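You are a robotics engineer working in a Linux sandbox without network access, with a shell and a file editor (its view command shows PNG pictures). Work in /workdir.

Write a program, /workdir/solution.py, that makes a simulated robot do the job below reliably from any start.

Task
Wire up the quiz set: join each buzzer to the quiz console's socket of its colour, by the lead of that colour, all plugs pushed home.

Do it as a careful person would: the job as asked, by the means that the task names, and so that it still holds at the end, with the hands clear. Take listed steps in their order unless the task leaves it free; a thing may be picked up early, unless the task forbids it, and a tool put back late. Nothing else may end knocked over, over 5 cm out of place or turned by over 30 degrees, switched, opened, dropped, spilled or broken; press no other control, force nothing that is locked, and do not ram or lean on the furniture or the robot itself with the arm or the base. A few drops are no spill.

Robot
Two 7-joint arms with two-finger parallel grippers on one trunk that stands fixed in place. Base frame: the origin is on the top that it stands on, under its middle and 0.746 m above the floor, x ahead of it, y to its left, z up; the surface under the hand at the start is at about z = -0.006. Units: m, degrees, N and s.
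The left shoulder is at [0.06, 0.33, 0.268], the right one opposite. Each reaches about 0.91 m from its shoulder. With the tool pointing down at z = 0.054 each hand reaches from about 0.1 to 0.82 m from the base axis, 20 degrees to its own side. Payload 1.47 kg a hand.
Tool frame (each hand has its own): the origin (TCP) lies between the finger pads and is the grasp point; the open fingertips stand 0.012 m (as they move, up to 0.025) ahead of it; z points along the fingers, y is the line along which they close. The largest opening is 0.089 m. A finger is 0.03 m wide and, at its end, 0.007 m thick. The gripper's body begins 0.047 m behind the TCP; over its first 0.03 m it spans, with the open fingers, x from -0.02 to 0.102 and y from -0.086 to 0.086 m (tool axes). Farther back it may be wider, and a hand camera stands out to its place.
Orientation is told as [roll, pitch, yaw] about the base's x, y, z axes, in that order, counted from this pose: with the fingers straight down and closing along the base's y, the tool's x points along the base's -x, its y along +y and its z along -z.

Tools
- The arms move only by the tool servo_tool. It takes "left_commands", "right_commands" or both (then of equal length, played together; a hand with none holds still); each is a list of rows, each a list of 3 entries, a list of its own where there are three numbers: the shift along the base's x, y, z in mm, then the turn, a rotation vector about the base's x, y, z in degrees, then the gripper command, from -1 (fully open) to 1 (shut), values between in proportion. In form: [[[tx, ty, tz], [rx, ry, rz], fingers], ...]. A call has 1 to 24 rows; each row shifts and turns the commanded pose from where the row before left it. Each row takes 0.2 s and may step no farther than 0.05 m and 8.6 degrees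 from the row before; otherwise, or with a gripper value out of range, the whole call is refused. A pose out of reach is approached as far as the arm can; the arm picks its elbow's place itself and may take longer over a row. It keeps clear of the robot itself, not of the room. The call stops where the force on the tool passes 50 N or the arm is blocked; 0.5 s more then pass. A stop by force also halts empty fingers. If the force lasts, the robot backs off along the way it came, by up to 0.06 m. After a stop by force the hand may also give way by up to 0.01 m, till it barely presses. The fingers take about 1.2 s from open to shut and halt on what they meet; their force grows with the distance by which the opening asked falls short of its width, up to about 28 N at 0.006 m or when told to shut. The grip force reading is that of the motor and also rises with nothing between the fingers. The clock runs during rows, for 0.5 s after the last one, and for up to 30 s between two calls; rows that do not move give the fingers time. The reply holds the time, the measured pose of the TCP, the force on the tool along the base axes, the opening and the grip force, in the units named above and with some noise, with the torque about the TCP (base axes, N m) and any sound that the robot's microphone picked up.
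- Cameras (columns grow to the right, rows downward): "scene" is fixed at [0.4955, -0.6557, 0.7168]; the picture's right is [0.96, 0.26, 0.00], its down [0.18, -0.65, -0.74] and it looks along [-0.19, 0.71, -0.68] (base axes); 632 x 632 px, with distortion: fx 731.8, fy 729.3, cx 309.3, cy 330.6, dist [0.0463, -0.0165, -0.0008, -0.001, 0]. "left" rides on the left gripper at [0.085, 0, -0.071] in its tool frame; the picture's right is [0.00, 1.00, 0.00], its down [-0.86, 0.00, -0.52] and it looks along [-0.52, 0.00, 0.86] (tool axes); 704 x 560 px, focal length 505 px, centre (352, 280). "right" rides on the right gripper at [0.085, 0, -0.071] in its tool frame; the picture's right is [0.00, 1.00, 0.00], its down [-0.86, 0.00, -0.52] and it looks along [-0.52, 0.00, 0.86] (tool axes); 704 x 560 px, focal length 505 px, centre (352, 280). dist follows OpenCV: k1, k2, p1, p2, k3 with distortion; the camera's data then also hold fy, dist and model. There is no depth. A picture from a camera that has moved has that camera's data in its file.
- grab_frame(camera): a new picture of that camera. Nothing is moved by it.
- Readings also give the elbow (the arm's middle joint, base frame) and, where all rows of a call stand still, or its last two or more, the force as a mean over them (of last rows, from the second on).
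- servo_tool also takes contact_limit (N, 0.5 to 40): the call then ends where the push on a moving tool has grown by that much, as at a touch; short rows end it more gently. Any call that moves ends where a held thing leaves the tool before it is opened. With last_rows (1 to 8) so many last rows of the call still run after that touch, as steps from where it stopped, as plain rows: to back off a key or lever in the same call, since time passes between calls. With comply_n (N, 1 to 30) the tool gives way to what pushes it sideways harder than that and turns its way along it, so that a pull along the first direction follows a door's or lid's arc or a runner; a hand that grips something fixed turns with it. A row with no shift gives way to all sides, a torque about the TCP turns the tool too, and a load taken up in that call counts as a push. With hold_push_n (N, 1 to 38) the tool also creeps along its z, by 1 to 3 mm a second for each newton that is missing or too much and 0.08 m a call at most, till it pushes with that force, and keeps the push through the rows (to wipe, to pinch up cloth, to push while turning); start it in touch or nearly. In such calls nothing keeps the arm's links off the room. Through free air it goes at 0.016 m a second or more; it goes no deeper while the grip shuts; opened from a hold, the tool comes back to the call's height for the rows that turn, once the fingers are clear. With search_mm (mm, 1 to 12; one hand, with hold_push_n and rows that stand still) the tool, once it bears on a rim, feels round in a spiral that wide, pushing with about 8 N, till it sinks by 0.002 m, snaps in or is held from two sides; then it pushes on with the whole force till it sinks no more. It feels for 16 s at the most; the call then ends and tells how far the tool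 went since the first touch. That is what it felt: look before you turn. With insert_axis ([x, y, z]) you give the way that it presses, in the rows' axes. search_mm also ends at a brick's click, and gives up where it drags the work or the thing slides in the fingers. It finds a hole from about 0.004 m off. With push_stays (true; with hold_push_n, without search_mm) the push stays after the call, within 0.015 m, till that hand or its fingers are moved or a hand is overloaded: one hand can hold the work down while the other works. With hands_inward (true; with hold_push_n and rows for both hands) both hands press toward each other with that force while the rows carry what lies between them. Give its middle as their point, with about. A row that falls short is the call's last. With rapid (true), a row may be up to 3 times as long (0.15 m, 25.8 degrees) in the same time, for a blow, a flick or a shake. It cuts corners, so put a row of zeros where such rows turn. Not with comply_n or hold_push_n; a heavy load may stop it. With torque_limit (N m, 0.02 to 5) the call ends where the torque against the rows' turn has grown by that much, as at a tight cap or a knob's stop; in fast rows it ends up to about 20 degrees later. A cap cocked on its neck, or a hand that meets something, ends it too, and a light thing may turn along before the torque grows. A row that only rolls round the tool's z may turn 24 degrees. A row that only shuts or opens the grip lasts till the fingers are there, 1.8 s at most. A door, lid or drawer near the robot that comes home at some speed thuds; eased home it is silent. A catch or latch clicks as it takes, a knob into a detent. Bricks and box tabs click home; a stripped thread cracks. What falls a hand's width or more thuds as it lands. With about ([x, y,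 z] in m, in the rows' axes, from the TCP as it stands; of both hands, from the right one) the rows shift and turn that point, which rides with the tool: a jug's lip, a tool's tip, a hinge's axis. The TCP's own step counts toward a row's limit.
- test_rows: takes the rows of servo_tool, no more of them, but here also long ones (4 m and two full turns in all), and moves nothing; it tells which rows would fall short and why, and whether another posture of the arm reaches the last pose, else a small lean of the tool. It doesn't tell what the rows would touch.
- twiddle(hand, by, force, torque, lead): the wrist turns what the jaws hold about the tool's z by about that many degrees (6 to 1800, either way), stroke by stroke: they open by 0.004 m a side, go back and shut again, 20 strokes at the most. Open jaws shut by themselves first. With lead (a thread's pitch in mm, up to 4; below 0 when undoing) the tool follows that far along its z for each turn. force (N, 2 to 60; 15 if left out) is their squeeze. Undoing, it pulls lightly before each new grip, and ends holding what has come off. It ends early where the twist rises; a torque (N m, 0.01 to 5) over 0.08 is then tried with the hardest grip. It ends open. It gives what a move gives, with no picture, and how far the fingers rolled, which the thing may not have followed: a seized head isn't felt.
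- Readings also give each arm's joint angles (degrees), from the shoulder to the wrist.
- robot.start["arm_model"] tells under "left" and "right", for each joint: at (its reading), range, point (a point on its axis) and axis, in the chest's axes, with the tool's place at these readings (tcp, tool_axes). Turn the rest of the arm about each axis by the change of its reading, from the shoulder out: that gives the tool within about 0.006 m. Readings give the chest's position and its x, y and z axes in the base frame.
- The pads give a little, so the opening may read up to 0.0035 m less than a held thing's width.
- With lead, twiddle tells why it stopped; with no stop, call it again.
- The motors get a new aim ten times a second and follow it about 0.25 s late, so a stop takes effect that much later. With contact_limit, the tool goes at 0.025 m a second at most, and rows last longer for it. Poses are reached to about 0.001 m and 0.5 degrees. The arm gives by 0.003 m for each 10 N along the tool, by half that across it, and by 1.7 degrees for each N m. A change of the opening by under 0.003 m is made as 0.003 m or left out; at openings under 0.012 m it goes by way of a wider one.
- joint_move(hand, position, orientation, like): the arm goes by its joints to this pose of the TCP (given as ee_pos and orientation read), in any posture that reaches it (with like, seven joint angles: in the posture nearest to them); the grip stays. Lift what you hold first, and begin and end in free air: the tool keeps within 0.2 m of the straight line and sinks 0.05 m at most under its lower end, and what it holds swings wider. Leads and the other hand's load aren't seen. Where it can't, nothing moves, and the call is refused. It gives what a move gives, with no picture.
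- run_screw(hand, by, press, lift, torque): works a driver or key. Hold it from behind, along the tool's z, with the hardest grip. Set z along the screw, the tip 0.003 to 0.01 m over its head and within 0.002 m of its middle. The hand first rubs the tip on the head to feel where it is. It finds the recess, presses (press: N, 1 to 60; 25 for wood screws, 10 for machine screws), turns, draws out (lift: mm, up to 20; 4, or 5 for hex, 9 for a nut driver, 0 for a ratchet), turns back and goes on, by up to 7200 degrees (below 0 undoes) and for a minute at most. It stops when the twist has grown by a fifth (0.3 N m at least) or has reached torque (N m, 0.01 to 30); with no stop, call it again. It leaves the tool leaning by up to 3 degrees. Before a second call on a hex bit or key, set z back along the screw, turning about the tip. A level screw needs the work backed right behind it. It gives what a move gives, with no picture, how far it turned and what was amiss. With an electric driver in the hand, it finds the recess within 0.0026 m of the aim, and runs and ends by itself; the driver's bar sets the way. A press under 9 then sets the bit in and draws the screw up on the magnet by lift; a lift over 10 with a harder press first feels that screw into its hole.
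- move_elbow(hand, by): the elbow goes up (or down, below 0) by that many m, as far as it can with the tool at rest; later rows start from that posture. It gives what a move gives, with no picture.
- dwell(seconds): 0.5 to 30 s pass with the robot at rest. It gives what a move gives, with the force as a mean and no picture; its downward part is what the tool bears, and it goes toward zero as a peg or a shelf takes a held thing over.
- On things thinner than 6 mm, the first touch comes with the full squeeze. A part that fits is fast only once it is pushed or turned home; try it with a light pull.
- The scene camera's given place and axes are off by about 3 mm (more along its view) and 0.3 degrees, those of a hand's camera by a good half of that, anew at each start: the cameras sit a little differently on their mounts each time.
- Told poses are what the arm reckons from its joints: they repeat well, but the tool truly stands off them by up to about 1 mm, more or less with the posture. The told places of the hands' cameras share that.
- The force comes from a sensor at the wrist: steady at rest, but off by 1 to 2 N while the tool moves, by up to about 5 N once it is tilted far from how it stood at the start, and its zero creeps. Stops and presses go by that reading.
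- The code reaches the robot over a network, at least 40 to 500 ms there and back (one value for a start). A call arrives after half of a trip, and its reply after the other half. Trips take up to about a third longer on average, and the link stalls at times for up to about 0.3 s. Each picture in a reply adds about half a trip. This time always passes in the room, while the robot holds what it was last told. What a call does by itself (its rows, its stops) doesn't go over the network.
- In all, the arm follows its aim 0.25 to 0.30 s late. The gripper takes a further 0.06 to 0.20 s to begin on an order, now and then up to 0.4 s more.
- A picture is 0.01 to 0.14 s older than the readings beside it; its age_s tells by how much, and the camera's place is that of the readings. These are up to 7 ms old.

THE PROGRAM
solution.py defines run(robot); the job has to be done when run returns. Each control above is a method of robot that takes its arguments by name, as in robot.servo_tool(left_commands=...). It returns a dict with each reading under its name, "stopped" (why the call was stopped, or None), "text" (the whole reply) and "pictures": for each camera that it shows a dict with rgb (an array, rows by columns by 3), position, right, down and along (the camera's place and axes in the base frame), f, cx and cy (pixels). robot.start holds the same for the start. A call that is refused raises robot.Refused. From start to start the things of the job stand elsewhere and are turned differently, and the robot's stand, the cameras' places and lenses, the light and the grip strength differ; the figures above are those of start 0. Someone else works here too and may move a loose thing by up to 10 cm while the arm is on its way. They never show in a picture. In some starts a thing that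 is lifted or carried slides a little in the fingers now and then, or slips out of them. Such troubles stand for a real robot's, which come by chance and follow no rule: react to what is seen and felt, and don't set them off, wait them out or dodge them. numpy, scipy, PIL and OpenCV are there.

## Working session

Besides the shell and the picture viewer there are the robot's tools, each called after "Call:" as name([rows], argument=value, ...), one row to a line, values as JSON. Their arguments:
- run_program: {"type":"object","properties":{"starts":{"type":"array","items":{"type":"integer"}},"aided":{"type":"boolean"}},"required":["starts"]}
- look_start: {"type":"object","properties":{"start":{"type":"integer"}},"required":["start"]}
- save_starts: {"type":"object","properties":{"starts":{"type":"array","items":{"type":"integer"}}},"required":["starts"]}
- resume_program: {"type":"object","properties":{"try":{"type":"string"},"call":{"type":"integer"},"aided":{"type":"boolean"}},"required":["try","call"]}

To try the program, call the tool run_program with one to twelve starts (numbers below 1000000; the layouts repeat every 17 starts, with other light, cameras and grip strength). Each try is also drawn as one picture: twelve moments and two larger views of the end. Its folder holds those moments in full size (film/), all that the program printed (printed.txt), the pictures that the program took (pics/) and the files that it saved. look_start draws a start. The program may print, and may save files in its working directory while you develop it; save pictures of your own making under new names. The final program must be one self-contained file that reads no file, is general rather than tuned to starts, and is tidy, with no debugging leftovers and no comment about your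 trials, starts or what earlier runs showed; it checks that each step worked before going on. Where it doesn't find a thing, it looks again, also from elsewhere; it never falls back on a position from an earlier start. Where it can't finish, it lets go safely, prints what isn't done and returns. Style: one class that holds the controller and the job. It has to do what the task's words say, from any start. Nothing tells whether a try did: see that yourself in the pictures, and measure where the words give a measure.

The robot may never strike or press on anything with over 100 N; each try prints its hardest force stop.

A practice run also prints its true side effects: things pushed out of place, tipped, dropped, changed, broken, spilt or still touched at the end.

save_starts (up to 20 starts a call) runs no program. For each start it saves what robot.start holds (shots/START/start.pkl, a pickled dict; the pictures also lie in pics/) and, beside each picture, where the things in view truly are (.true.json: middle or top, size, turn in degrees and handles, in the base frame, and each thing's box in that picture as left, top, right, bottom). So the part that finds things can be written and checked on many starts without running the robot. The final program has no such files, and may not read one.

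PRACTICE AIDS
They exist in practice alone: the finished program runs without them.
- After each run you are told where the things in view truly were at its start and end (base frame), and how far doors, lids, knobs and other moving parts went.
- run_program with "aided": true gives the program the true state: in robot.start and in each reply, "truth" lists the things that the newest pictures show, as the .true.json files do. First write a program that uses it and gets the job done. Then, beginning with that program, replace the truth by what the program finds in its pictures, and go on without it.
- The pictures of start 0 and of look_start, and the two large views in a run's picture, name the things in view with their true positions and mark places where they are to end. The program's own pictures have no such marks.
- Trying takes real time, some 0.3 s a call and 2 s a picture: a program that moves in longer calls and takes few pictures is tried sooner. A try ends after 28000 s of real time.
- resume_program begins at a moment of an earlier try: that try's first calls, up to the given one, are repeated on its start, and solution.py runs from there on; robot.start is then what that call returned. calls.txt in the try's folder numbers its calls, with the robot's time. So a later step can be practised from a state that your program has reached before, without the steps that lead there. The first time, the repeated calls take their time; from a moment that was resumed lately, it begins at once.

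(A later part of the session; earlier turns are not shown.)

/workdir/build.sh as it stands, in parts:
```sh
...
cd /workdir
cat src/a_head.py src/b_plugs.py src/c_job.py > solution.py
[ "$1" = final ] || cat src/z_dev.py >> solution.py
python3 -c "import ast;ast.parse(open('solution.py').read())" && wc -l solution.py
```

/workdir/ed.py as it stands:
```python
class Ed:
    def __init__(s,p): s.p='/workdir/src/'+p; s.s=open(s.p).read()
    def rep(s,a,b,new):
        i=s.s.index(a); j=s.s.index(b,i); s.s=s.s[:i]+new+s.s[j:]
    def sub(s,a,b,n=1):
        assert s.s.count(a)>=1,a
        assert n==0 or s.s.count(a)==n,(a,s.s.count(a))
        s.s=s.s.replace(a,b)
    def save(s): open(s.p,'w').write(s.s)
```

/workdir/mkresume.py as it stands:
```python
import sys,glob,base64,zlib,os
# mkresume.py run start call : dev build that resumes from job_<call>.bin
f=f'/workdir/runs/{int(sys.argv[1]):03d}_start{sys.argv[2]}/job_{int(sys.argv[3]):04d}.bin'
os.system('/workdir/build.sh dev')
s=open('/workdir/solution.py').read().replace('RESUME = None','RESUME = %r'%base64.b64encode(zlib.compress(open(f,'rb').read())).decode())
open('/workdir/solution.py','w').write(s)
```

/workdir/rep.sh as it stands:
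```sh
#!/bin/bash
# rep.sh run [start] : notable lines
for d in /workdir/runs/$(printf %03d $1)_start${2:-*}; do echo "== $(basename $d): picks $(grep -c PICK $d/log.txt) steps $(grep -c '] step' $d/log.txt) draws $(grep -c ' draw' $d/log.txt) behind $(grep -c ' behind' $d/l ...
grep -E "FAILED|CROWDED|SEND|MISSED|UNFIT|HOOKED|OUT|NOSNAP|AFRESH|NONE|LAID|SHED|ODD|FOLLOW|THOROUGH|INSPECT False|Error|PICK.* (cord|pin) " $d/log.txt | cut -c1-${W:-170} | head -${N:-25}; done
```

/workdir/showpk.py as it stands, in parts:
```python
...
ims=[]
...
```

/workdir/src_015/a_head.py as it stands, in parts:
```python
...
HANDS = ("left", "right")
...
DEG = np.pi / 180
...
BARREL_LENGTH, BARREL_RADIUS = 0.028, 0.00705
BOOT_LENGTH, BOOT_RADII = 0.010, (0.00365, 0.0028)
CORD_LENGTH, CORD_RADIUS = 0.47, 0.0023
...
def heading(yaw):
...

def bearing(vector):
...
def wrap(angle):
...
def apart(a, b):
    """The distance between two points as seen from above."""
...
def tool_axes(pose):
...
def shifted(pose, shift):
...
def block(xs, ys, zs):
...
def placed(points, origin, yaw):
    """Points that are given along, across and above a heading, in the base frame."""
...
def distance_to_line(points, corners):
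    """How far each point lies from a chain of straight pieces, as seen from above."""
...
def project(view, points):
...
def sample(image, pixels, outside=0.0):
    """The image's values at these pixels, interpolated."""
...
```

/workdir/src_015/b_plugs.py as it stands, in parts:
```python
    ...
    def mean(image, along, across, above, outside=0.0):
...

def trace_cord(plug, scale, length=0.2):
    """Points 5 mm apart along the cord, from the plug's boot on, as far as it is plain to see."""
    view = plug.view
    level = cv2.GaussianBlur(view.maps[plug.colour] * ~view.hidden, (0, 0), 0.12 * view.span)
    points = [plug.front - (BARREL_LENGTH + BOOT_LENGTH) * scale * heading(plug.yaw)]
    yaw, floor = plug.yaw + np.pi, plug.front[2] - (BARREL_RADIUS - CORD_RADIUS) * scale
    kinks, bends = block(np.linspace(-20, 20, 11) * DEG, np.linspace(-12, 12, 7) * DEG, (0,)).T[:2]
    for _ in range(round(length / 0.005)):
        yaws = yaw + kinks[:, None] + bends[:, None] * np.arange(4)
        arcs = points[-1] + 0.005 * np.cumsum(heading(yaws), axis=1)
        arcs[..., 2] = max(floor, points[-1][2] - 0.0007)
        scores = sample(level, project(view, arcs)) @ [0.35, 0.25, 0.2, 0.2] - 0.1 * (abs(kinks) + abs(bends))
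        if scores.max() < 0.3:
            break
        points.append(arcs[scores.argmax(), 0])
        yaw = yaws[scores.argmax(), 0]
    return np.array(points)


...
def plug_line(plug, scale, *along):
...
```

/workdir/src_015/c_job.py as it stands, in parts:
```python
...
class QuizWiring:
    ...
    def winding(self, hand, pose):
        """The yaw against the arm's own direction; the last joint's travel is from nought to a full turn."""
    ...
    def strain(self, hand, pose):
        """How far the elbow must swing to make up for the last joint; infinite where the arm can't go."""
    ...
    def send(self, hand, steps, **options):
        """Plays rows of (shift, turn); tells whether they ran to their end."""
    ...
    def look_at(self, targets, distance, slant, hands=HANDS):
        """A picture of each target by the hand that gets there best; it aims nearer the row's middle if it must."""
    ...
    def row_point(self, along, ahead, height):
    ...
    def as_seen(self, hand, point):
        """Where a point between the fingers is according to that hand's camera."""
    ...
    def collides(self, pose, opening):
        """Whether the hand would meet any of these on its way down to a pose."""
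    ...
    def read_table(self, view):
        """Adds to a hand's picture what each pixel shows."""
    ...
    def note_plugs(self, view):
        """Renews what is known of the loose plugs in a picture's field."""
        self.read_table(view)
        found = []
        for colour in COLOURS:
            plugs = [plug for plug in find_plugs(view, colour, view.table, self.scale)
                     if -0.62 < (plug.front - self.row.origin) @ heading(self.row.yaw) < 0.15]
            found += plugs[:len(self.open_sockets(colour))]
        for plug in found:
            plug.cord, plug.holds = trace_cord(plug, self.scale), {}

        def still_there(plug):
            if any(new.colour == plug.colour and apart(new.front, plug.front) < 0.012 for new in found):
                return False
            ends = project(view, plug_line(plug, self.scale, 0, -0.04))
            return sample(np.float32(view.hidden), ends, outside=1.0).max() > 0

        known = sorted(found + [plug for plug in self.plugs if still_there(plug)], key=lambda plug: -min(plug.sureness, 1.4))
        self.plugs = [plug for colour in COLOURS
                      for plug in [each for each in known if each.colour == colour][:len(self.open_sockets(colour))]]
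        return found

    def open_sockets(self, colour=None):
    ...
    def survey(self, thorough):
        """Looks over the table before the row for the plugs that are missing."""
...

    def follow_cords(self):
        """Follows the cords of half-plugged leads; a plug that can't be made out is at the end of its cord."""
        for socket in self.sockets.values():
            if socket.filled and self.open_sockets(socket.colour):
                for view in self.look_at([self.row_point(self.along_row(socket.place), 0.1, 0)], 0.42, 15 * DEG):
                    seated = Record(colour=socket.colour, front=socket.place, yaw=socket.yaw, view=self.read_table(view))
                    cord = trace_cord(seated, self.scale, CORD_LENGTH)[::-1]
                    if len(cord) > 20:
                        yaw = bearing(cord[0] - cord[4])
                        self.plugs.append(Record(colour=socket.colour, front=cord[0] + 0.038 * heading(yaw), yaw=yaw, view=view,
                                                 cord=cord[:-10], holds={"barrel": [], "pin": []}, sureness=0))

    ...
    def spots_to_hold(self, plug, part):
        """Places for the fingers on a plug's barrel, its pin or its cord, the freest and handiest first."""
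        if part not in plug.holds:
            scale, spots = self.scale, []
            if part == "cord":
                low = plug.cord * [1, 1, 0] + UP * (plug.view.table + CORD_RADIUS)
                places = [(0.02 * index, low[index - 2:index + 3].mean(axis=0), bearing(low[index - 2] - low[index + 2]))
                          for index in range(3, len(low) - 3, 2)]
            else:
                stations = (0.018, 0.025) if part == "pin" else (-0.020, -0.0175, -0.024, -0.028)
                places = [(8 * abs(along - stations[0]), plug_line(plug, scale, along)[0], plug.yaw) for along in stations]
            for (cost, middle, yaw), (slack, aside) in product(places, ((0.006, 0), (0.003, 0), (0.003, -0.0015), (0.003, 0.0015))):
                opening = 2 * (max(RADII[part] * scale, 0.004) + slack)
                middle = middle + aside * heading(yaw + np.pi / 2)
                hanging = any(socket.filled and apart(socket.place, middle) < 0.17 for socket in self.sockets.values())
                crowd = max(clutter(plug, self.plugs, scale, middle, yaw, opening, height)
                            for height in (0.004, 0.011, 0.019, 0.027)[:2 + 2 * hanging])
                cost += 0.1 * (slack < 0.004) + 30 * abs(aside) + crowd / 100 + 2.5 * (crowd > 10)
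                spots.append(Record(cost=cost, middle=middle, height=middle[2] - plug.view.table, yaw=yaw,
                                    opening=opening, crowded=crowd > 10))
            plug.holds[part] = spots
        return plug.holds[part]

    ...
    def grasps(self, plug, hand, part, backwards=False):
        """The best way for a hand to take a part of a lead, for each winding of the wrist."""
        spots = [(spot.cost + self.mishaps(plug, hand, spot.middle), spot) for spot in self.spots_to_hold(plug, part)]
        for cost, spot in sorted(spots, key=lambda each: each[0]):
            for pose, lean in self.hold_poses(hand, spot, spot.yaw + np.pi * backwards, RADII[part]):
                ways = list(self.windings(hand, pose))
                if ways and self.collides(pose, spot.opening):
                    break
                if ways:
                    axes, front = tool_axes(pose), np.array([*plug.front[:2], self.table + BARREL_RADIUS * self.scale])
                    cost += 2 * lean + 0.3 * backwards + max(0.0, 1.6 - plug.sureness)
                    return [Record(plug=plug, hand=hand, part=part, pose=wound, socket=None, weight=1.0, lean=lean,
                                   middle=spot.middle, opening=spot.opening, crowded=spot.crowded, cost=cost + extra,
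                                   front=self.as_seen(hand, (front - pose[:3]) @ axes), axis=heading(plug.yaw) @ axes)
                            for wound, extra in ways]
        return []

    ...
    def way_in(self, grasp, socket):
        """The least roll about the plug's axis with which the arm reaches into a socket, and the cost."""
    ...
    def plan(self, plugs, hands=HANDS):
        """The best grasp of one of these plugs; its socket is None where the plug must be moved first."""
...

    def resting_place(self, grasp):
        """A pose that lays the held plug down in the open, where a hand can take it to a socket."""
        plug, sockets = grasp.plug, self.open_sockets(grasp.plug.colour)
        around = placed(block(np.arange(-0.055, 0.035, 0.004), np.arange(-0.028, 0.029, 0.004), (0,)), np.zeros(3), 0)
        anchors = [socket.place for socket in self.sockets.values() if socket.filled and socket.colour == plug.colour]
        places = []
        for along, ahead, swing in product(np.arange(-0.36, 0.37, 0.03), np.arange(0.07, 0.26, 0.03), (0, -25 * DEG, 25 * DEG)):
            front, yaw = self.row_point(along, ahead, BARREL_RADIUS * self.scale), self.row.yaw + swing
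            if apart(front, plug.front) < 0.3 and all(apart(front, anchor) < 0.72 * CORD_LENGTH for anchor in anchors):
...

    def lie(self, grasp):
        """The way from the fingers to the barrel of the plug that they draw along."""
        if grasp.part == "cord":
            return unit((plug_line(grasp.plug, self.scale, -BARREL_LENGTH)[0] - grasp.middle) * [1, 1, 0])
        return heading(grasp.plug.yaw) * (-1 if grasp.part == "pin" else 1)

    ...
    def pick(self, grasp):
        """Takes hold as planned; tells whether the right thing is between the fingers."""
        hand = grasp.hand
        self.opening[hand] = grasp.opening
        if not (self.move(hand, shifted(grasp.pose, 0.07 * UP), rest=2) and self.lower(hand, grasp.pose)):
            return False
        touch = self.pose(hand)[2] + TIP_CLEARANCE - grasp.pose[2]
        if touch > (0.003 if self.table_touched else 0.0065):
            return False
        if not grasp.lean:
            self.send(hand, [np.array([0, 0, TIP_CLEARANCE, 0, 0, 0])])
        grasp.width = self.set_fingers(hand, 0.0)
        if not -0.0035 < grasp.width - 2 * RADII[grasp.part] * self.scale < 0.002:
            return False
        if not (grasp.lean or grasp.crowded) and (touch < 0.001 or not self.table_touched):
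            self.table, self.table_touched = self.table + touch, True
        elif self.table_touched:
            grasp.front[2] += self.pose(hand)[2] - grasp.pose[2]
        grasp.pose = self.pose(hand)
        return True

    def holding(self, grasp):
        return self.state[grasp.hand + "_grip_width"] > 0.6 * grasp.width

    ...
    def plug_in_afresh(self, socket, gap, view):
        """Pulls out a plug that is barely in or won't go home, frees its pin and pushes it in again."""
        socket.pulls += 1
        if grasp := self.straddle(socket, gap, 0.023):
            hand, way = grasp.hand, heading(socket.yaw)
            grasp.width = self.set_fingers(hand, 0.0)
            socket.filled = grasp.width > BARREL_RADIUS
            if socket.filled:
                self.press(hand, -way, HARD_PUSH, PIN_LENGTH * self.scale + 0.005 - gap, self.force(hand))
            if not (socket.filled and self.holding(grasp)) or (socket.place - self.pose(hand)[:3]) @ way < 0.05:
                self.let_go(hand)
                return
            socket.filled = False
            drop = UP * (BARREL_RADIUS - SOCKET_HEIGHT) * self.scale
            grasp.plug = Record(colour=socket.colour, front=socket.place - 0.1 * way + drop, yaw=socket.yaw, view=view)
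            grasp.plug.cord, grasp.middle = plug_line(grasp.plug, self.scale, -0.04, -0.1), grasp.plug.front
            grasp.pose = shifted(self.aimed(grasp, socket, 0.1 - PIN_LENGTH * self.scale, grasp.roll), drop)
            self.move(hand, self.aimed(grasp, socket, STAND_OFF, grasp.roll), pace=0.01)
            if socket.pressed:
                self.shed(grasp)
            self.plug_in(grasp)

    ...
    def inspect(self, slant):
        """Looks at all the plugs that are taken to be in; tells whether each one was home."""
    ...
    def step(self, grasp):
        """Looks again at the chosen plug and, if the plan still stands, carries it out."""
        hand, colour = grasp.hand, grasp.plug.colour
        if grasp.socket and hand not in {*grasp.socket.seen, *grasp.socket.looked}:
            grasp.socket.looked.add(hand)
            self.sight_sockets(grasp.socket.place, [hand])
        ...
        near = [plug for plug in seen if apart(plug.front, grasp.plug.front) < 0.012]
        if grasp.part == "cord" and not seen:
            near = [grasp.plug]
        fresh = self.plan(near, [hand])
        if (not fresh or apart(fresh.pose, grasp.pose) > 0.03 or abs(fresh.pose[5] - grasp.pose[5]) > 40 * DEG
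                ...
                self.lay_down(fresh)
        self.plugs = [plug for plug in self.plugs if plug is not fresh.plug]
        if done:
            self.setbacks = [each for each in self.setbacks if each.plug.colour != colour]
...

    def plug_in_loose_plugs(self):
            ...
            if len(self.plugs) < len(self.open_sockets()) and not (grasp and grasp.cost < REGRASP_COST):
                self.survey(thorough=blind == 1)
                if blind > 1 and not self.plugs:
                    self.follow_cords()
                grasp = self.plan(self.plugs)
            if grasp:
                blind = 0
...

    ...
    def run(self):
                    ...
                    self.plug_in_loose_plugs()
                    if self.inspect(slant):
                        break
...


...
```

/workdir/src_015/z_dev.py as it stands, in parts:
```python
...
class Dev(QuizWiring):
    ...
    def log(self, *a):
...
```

View /workdir/view/a.png

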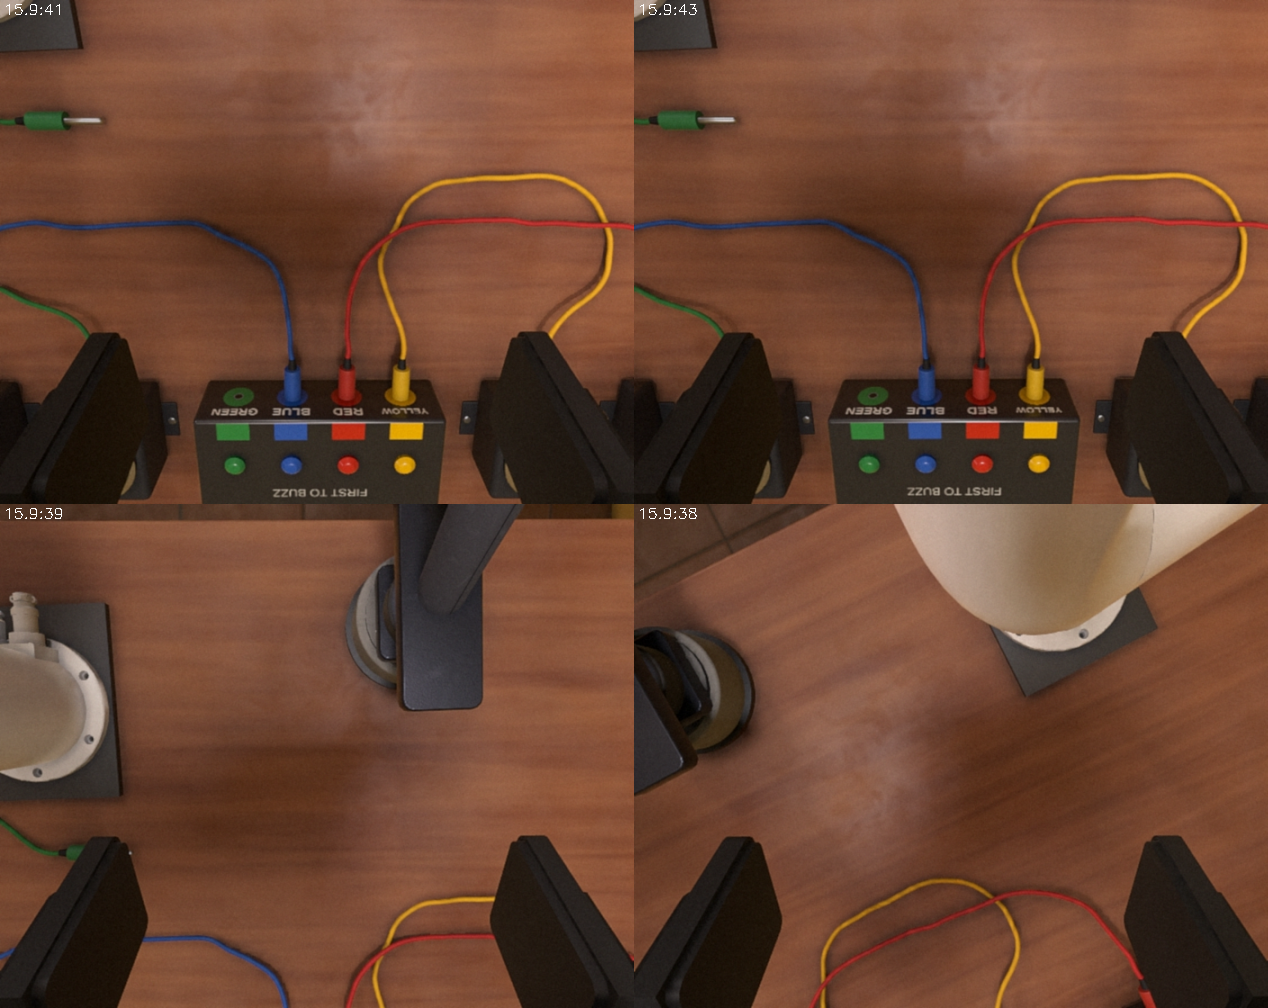

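```bash
cd /workdir && python3 showpk.py view/a.png 2 1.0 15.11:27 15.11:28 15.13:26 15.13:27; grep -A8 "PICK#27" runs/015_start11/log.txt | cut -c1-160;  grep -A8 "PICK#26" runs/015_start13/log.txt | cut -c1-160
```

```text
[277s c169] PICK#27 FAILED l red pin (365,149,18|0,0,-28) None o14 c2.8  dz 3.5 w 13.5
[281s c173]  look#28 l r(0.349,0.157;-29|2.3) r(0.314,0.156;-12|1.7)
[281s c173] step l red barrel (287,162,18|0,0,-12) console 1.48
[284s c176]  look#29 l r(0.348,0.158;-28|2.1) r(0.313,0.157;-11|2.0)
[292s c181] PICK#29 ok l red barrel (285,161,18|0,0,-11) ('console', 0) o20 c1.5  dz 0.7 w 14.1
[296s c182]   draw 59.7
[301s c184]   grip#30 ok  prior [-28.2   1.7  19.6] fit [-27.9   1.1  19.9] 0.5 true [-29.3  -0.5  19.1] 0 F0
[320s c196]   push in it sank [28.4  0.4  0.8] snap peak 20
[323s c198] step l blue cord (262,-51,18|0,0,-16) None 2.77
[317s c176] PICK#26 FAILED r blue barrel (307,-150,20|0,0,319) ('buzzer', 0) o20 c1.2  dz 2.4 w 19.5
[321s c180]  look#27 r b(0.320,-0.163;-43|2.2)
[321s c180] step r blue barrel (308,-150,20|0,0,317) buzzer 2.49
[324s c182]  look#28 r b(0.320,-0.163;-42|2.2)
[333s c187] PICK#28 ok r blue barrel (308,-150,20|0,0,318) ('buzzer', 0) o20 c2.5  dz 2.5 w 14.1
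[337s c189]   grip#29 ok  prior [-17.4  -2.8  21.8] fit [-18.7  -2.9  22.9] 0.1 true [-17.   -0.7  21.3] 0 F1
[358s c197]   push in it sank [30.7  0.1 -1.7] snap peak 15
[362s c199] step l yellow pin (387,271,20|0,0,42) None 2.62
[369s c203]  look#30 l y(0.377,0.245;1|2.3)
```

View /workdir/view/a.png

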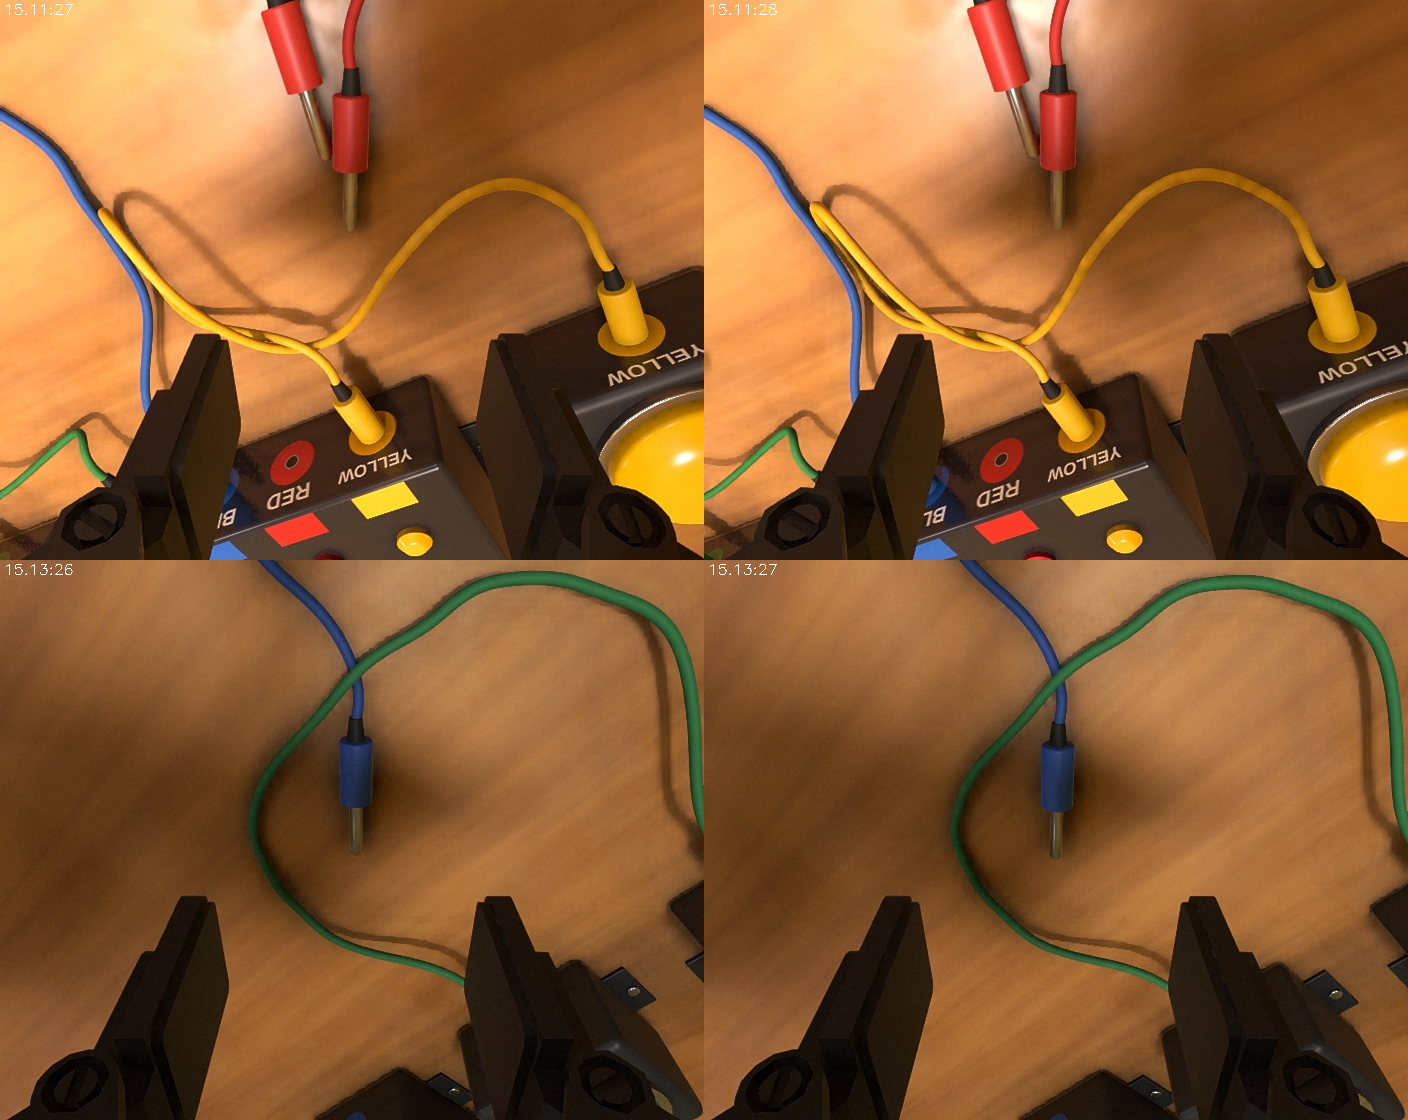

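```bash
cd /workdir
cat > e1.py <<'EOF'
from ed import Ed
b=Ed('b_plugs.py')
b.sub("def trace_cord(plug, scale, length=0.2):","def trace_cord(plug, scale, length=0.32):")
b.save()
e=Ed('c_job.py')
e.sub('''        self.read_table(view)
        found = []
''','''        self.read_table(view)
        view.eye = view.eye - self.seen_middle[view.hand] * tool_axes(self.pose(view.hand))[:, 1]
        found = []
''')
e.sub('''    def follow_cords(self):
''','''    def look_along_cords(self):
        """Looks from high up at each loose plug and its cord, for more places to take it by."""
        distance, slant = ((0.42, 6), (0.36, 18), (0.40, -4))[self.tries_left % 3]
        for plug in list(self.plugs):
            for view in self.look_at(plug_line(plug, self.scale, -0.1), distance, slant * DEG):
                self.note_plugs(view)

    def follow_cords(self):
''')
e.sub('''                places = [(0.02 * index, low[index - 2:index + 3].mean(axis=0), bearing(low[index - 2] - low[index + 2]))
                          for index in range(3, len(low) - 3, 2)]
            else:
                stations = (0.018, 0.025) if part == "pin" else (-0.020, -0.0175, -0.024, -0.028)
                places = [(8 * abs(along - stations[0]), plug_line(plug, scale, along)[0], plug.yaw) for along in stations]
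            for (cost, middle, yaw), (slack, aside) in product(places, ((0.006, 0), (0.003, 0), (0.003, -0.0015), (0.003, 0.0015))):
''','''                places = [(0.02 * index, 0.005 * index, low[index - 2:index + 3].mean(axis=0),
                           bearing(low[index - 2] - low[index + 2])) for index in range(3, len(low) - 3, 2)]
            else:
                stations = (0.020, 0.026) if part == "pin" else (-0.020, -0.0175, -0.024, -0.028)
                places = [(8 * abs(along - stations[0]), 0.0, plug_line(plug, scale, along)[0], plug.yaw) for along in stations]
            fits = ((0.006, 0), (0.003, 0), (0.003, -0.0015), (0.003, 0.0015))
            for (cost, trail, middle, yaw), (slack, aside) in product(places, fits):
''')
e.sub('''                                    opening=opening, crowded=crowd > 10))''','''                                    trail=trail, opening=opening, crowded=crowd > 10))''')
e.sub('''                                   middle=spot.middle, opening=spot.opening, crowded=spot.crowded, cost=cost + extra,
                                   front=self.as_seen(hand, (front - pose[:3]) @ axes), axis=heading(plug.yaw) @ axes)
''','''                                   middle=spot.middle, trail=spot.trail, opening=spot.opening, crowded=spot.crowded,
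                                   front=self.as_seen(hand, (front - pose[:3]) @ axes), axis=heading(plug.yaw) @ axes,
                                   cost=cost + extra)
''')
e.rep('    def resting_place(self, grasp):','    def lie(self, grasp):','''    def placings(self, grasp):
        """Ways to set a plug down or, by its cord, to drag it: (cost, its front, its yaw, the hand's pose)."""
        plug = grasp.plug
        yaws = [plug.yaw, *(self.row.yaw + np.array([0, -25, 25]) * DEG)] if grasp.trail < 0.06 else []
        for along, ahead, yaw in product(np.arange(-0.39, 0.4, 0.03), np.arange(0.07, 0.29, 0.03), yaws):
            front, spin = self.row_point(along, ahead, BARREL_RADIUS * self.scale), wrap(yaw - plug.yaw)
            if 0.02 < apart(front, plug.front) < 0.3:
                position, tilt = placed(grasp.pose[:3] - plug.front, front, spin), placed([*grasp.pose[3:5], 0], 0, spin)
                pushed = max(0.0, 0.05 + (front - plug.front) @ heading(plug.yaw)) * (grasp.part == "cord")
                yield (apart(front, plug.front) + 4 * pushed, front, yaw,
                       np.array([*position[:2], grasp.pose[2], *tilt[:2], grasp.pose[5] + spin]))
        for yaw, slide in product(np.arange(24) * 15 * DEG, (0.0, 0.03, 0.06, 0.1, 0.14)):
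            shift = (plug.cord[0] - (grasp.trail + slide) * heading(yaw) - grasp.middle) * [1, 1, 0]
            front = plug.cord[0] + (BARREL_LENGTH + BOOT_LENGTH - slide) * heading(yaw)
            if grasp.part == "cord" and (self.row.origin - grasp.middle - shift) @ heading(self.row.yaw) > 0.06:
                pose = shifted(grasp.pose, shift)
                pose[5] += self.winding(grasp.hand, grasp.pose) - self.winding(grasp.hand, pose)
                yield 0.3 + 6 * max(0.0, 0.08 - slide), front, yaw, pose

    def pluggable(self, colour, front, yaw):
        """Whether a hand could take a plug that lay so straight to a socket."""
        plug = Record(colour=colour, front=front, yaw=yaw, sureness=2)
        plug.holds = {"barrel": [Record(cost=0, middle=plug_line(plug, self.scale, -0.02)[0], yaw=yaw,
                                        height=BARREL_RADIUS, trail=0.0, opening=0.03, crowded=False)]}
        return any(np.isfinite(self.way_in(grasp, socket)[1]) for hand in HANDS for grasp in self.grasps(plug, hand, "barrel")
                   if not grasp.lean for socket in self.open_sockets(colour))

    def resting_place(self, grasp):
        """A pose that leaves the plug in the open, if possible where a hand can take it to a socket."""
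        plug, sockets = grasp.plug, [socket for socket in self.sockets.values() if socket.colour == grasp.plug.colour]
        around = block(np.arange(-0.055, 0.035, 0.004), np.arange(-0.028, 0.029, 0.004), (0,))
        lead = np.vstack([plug_line(plug, self.scale, 0.002), plug.cord[::2]])
        places = []
        for cost, front, yaw, pose in self.placings(grasp):
            if all(apart(pose, socket.place) < CORD_LENGTH - max(0.13, grasp.trail) for socket in sockets if socket.filled):
                points = placed(around, front, yaw)
                taken = sample(plug.view.things, project(plug.view, points), outside=0.05) * (distance_to_line(points, lead) > 0.01)
                cost += (8 * taken.mean() + 0.1 * abs(wrap(yaw - self.row.yaw))
                         + 0.7 * min(apart(front, socket.place) for socket in sockets if not socket.filled))
                places.append((cost, front, yaw, pose))
        reached = []
        for _, front, yaw, pose in sorted(places, key=lambda place: place[0]):
            if len(reached) < 120 and np.isfinite(self.strain(grasp.hand, pose)) and not self.collides(pose, 0.03):
                if self.pluggable(plug.colour, front, yaw):
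                    return pose
                reached.append((apart(front, self.row_point(0, 0.12, 0)), pose))
        return min(reached, key=lambda each: each[0], default=(0, grasp.pose))[1]

''')
e.sub('''        if touch > (0.003 if self.table_touched else 0.0065):
            return False
''','''        if touch > (0.003 if self.table_touched else 0.0065):
            self.brush_aside(grasp)
            return False
''')
e.sub('''    def holding(self, grasp):
''','''    def brush_aside(self, grasp):
        """Spreads the fingers, to roll away the cord that one of them has come down on."""
        if not self.collides(grasp.pose, grasp.opening + 0.024):
            self.opening[grasp.hand] = grasp.opening + 0.024
            self.send(grasp.hand, [np.array([0, 0, -0.0003, 0, 0, 0])] * 4)

    def holding(self, grasp):
''')
e.sub('''        if grasp.part == "cord" and not seen:
            near = [grasp.plug]
''','''        if grasp.part == "cord" and (not seen or near and len(near[0].cord) < grasp.trail / 0.005 + 4):
            near = [grasp.plug]
''')
e.sub('''        self.plugs = [plug for plug in self.plugs if plug is not fresh.plug]
''','''        self.plugs = [plug for plug in self.plugs if plug.colour != colour or apart(plug.front, fresh.plug.front) > 0.012]
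''')
e.sub('''                self.survey(thorough=blind == 1)
                if blind > 1 and not self.plugs:
                    self.follow_cords()
                grasp = self.plan(self.plugs)
''','''                self.survey(thorough=blind == 2)
                grasp = self.plan(self.plugs)
            if not grasp or grasp.crowded:
                self.look_along_cords()
                if blind:
                    self.follow_cords()
                grasp = self.plan(self.plugs)
''')
e.sub('''grasp.plug.cord, grasp.middle = plug_line(grasp.plug, self.scale, -0.04, -0.1), grasp.plug.front''',
      '''grasp.plug.cord, grasp.middle, grasp.trail = plug_line(grasp.plug, self.scale, -0.04, -0.07, -0.1), grasp.plug.front, 0.0''')
e.save()
d=Ed('z_dev.py')
d.sub('''    def follow_cords(self):
''','''    def look_along_cords(self):
        self.log("  ALONG")
        super().look_along_cords()

    def follow_cords(self):
''')
d.save()
EOF
python3 e1.py && sed -i 's/FOLLOW|/FOLLOW|ALONG|/' rep.sh && ./build.sh dev && python3 t_plan.py 15.8:60 364; python3 t_plan.py 15.8:31 222;  python3 t_plan.py 15.14:24 164; python3 t_plan.py 15.12:24 146; grep -n "step.*yellow" runs/014_start6/log.txt | head -5; ls runs/015_start9/*.bin runs/015_start8/*.bin
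```

```text
1693 solution.py
[('blue', array([ 0.388, -0.065,  0.006]), 354)] 0.5s
blue ('right', 'cord', array([266., -97.,  24.]), array([  0.,  -0., 365.]), None, np.float64(3.0), False) 1.7s
  rest [155. -61.  24.] [  0.   0. 387.] 0.1s
[('red', array([0.453, 0.139, 0.006]), 14)] 0.7s
red ('left', 'cord', array([369.,  88.,  24.]), array([-0., -0., 54.]), None, np.float64(2.9), False) 2.6s
  rest [210. 130.  24.] [ 0.  0. 39.] 0.0s
[('green', array([ 0.241, -0.209, -0.005]), 5), ('green', array([ 0.316, -0.185, -0.005]), 3)] 0.3s
green ('right', 'pin', array([ 261., -208.,   17.]), array([  0.,  -0., 365.]), None, np.float64(2.52), False) 0.3s
  rest [ 398. -145.   17.] [  0.   0. 353.] 0.1s
green ('right', 'pin', array([ 337., -184.,   17.]), array([  0.,  -0., 363.]), None, np.float64(2.49), False) 0.5s
  rest [ 395. -175.   17.] [  0.   0. 353.] 0.2s
[('red', array([ 0.33 , -0.004,  0.008]), 337)] 0.5s
red ('left', 'cord', array([281.,  17.,  25.]), array([ -0.,  -0., -14.]), None, np.float64(2.69), False) 0.3s
  rest [208.  11.  25.] [0. 0. 8.] 0.2s
73:[444s c286] step r yellow cord (770,-156,23|1,-5,315) None 3.22
79:[474s c301] step r yellow barrel (688,-143,21|0,0,252) console 0.97
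93:[558s c349] step r yellow cord (739,0,24|4,-9,342) None 3.96
99:[586s c364] step r yellow cord (730,1,24|4,-9,343) None 4.26
105:[613s c379] step r yellow cord (745,-8,24|4,-9,332) None 4.48
runs/015_start8/job_0023.bin
runs/015_start8/job_0049.bin
runs/015_start8/job_0086.bin
runs/015_start8/job_0125.bin
runs/015_start8/job_0145.bin
runs/015_start8/job_0147.bin
runs/015_start8/job_0171.bin
runs/015_start8/job_0210.bin
runs/015_start8/job_0212.bin
runs/015_start8/job_0215.bin
runs/015_start8/job_0231.bin
runs/015_start8/job_0247.bin
runs/015_start8/job_0264.bin
runs/015_start8/job_0273.bin
runs/015_start8/job_0282.bin
runs/015_start8/job_0291.bin
runs/015_start8/job_0300.bin
runs/015_start8/job_0309.bin
runs/015_start8/job_0318.bin
runs/015_start8/job_0333.bin
runs/015_start8/job_0342.bin
runs/015_start8/job_0351.bin
runs/015_start8/job_0361.bin
runs/015_start8/job_0364.bin
runs/015_start8/job_0379.bin
runs/015_start8/job_0419.bin
runs/015_start9/job_0026.bin
runs/015_start9/job_0048.bin
runs/015_start9/job_0075.bin
runs/015_start9/job_0097.bin
runs/015_start9/job_0124.bin
runs/015_start9/job_0164.bin
runs/015_start9/job_0166.bin
runs/015_start9/job_0186.bin
runs/015_start9/job_0190.bin
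runs/015_start9/job_0194.bin
runs/015_start9/job_0268.bin
```

```bash
cd /workdir && python3 - <<'EOF'
from ed import Ed
e=Ed('c_job.py')
e.sub("if self.inspect(slant):","if self.inspect(slant) and not self.open_sockets():")
e.save()
EOF
python3 mkresume.py 15 9 268
```

```text
1693 solution.py
```

Call:
resume_program(try="015_start9", call=268, aided=true)

```text
start 9: the program ran to its end; ended at 1334 s after 384 calls; force stops 2, the hardest at 64 N; side effects: none; picture: runs/016_start9/film.png
truly, at the start (base frame, m): yellow lead middle [0.191, 0.092, -0.005]; yellow plug middle [0.259, 0.14, -0.001], turned -33.0 degrees; yellow plug middle [0.317, 0.182, -0.001], turned -50.0 degrees; red lead middle [0.273, -0.013, -0.005]; red plug middle [0.407, -0.013, -0.001], turned -87.0 degrees; red plug middle [0.386, 0.046, -0.001], turned -83.0 degrees; blue lead middle [0.218, -0.218, -0.006]; blue plug middle [0.327, -0.129, -0.001], turned -71.0 degrees; blue plug middle [0.358, -0.236, -0.001], turned -71.0 degrees; green lead middle [0.191, -0.504, -0.006]; green plug middle [0.238, -0.388, -0.001], turned -43.0 degrees; green plug middle [0.322, -0.435, -0.001], turned -41.0 degrees
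truly, at the end (base frame, m): yellow lead middle [0.311, 0.061, 0.002]; yellow plug middle [0.436, -0.022, 0.021], turned -92.0 degrees; yellow plug middle [0.44, 0.105, 0.021], turned -92.0 degrees; red lead middle [0.322, 0.084, 0.005]; red plug middle [0.434, -0.07, 0.021], turned -92.0 degrees; red plug middle [0.444, 0.24, 0.021], turned -92.0 degrees; blue lead middle [0.314, -0.259, 0.005]; blue plug middle [0.433, -0.119, 0.021], turned -92.0 degrees; blue plug middle [0.422, -0.43, 0.021], turned -92.0 degrees; green lead middle [0.324, -0.232, 0.018]; green plug middle [0.431, -0.168, 0.021], turned 88.0 degrees; green plug middle [0.425, -0.295, 0.021], turned -92.0 degrees
All eight plugs are home.
```

```bash
cd /workdir && cut -c1-220 runs/016_start9/log.txt | head -70
```

```text
[446s c0] survey 
[452s c3]  look#44 l
[458s c6]  look#45 r g(0.193,-0.286;89|1.8)
[458s c6]   ALONG
[458s c6] survey 
[466s c9]  look#46 l
[472s c12]  look#47 r g(0.194,-0.286;87|1.7)
[472s c12]   ALONG
[481s c15]  look#48 l g(0.194,-0.288;87|1.9)
[490s c18]   FOLLOW [('green', array([ 194.1, -288. ,   -2.2]), 65), ('green', array([ 193. , -264.8,   17.7]), 85)]
[490s c18] step r green cord (241,-453,17|0,0,205) None 3.34
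[501s c20]  look#50 r
[509s c25] PICK#50 ok r green cord (241,-453,17|0,0,205) None o20 c3.3  dz 0.6 w 3.6
[512s c26]   SEND right {'contact_limit': 9} the force on the tool changed by as much as was asked; the commanded p heard None F [3.9 5.7 0.6] w 0.0036
[513s c27]   draw 17.1
[518s c28]   SEND right {'contact_limit': 9} the force on the tool changed by as much as was asked; the commanded p heard None F [ 4.5  5.6 -2.6] w 0.0036
[526s c33]   LAID (242,-453,112|0,0,205)
[528s c35]  look#51 r
[528s c35] survey 
[532s c38]  look#52 l
[540s c41]  look#53 r g(0.183,-0.298;89|1.5)
[540s c41]   ALONG
[544s c43]  look#54 r g(0.184,-0.298;87|2.1)
[544s c43] step r green cord (228,-466,17|0,0,194) None 3.55
[552s c45]  look#55 r
[560s c50] PICK#55 ok r green cord (228,-466,17|0,0,194) None o20 c3.5  dz 0.1 w 3.6
[562s c51]   SEND right {'contact_limit': 9} the force on the tool changed by as much as was asked; the commanded p heard None F [4.2 5.2 0.2] w 0.0036
[564s c52]   draw 16.8
[568s c53]   SEND right {'contact_limit': 9} the force on the tool changed by as much as was asked; the commanded p heard None F [ 4.3  5.3 -1.9] w 0.0036
[577s c58]   LAID (228,-467,111|0,0,194)
[578s c60]  look#56 r
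[578s c60] survey 
[583s c63]  look#57 l
[591s c66]  look#58 r g(0.162,-0.292;103|1.6)
[591s c66]   ALONG
[591s c66] survey 
[598s c69]  look#59 l
[605s c72]  look#60 r g(0.162,-0.292;103|1.6)
[605s c72]   ALONG
[614s c74]   MISSED left (155,-170,266|-7,-5,-57) at (162,-157,266|-7,-5,-55) [  39   -3   40  115   -2   59 -155] ['row 18: the arm would meet the other arm; short by 0.015 m and 2.0 degrees)']
[615s c75]   MISSED left (155,-170,266|-7,-5,-57) at (163,-157,266|-7,-5,-55) [  39   -3   40  115   -2   59 -155] ['row 1: the arm would meet the other arm; short by 0.007 m and 1.0 degrees)']
[615s c76]  look#61 l g(0.162,-0.293;102|1.8)
[623s c79]   FOLLOW [('green', array([ 162.3, -293.1,   -2.2]), 65), ('green', array([ 155.9, -270.5,   17.7]), 85)]
[623s c79] step r green cord (224,-473,17|0,0,179) None 3.80
[635s c81]  look#63 r
[644s c86] PICK#63 ok r green cord (224,-473,17|0,0,179) None o20 c3.7  dz 0.4 w 3.6
[646s c87]   SEND right {'contact_limit': 9} the force on the tool changed by as much as was asked; the commanded p heard None F [4.7 6.3 0.5] w 0.0036
[648s c88]   draw 16.4
[652s c89]   SEND right {'contact_limit': 9} the force on the tool changed by as much as was asked; the commanded p heard None F [ 3.8  4.9 -1.9] w 0.0036
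[661s c94]   LAID (224,-474,112|0,0,179)
[662s c96]  look#64 r
[662s c96] survey 
[667s c99]  look#65 l
[675s c102]  look#66 r g(0.162,-0.293;107|1.7)
[675s c102]   ALONG
[679s c104]  look#67 r g(0.162,-0.292;107|2.1)
[679s c104] step r green cord (220,-475,18|0,0,175) None 4.06
[687s c106]  look#68 r g(0.161,-0.293;108|1.4)
[696s c111] PICK#68 ok r green cord (220,-475,18|0,0,175) None o20 c4.0  dz 0.2 w 3.6
[699s c112]   SEND right {'contact_limit': 9} the force on the tool changed by as much as was asked; the commanded p heard None F [4.5 5.9 0.5] w 0.0036
[700s c113]   draw 16.7
[724s c115]   SEND right {'contact_limit': 9} the force on the tool changed by as much as was asked; the commanded p heard None F [ 0.7 -3.2 -0.8] w 0.0036
[738s c121]   LAID (219,-476,111|0,0,175)
[739s c123]  look#69 r g(0.151,-0.288;124|1.3)
[739s c123] step r green cord (231,-470,17|0,0,189) None 4.63
[743s c125]  look#70 r
[752s c130] PICK#70 ok r green cord (231,-470,17|0,0,189) None o20 c4.6  dz 0.7 w 2.8
[756s c131]   SEND right {'contact_limit': 9} the force on the tool changed by as much as was asked; the commanded p heard None F [ 3.8  6.4 -0.7] w 0.0028
[758s c132]   draw 17.1
[779s c134]   SEND right {'contact_limit': 9} the force on the tool changed by as much as was asked; the commanded p heard None F [ 2.6 -5.7 -1.7] w 0.0028
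```

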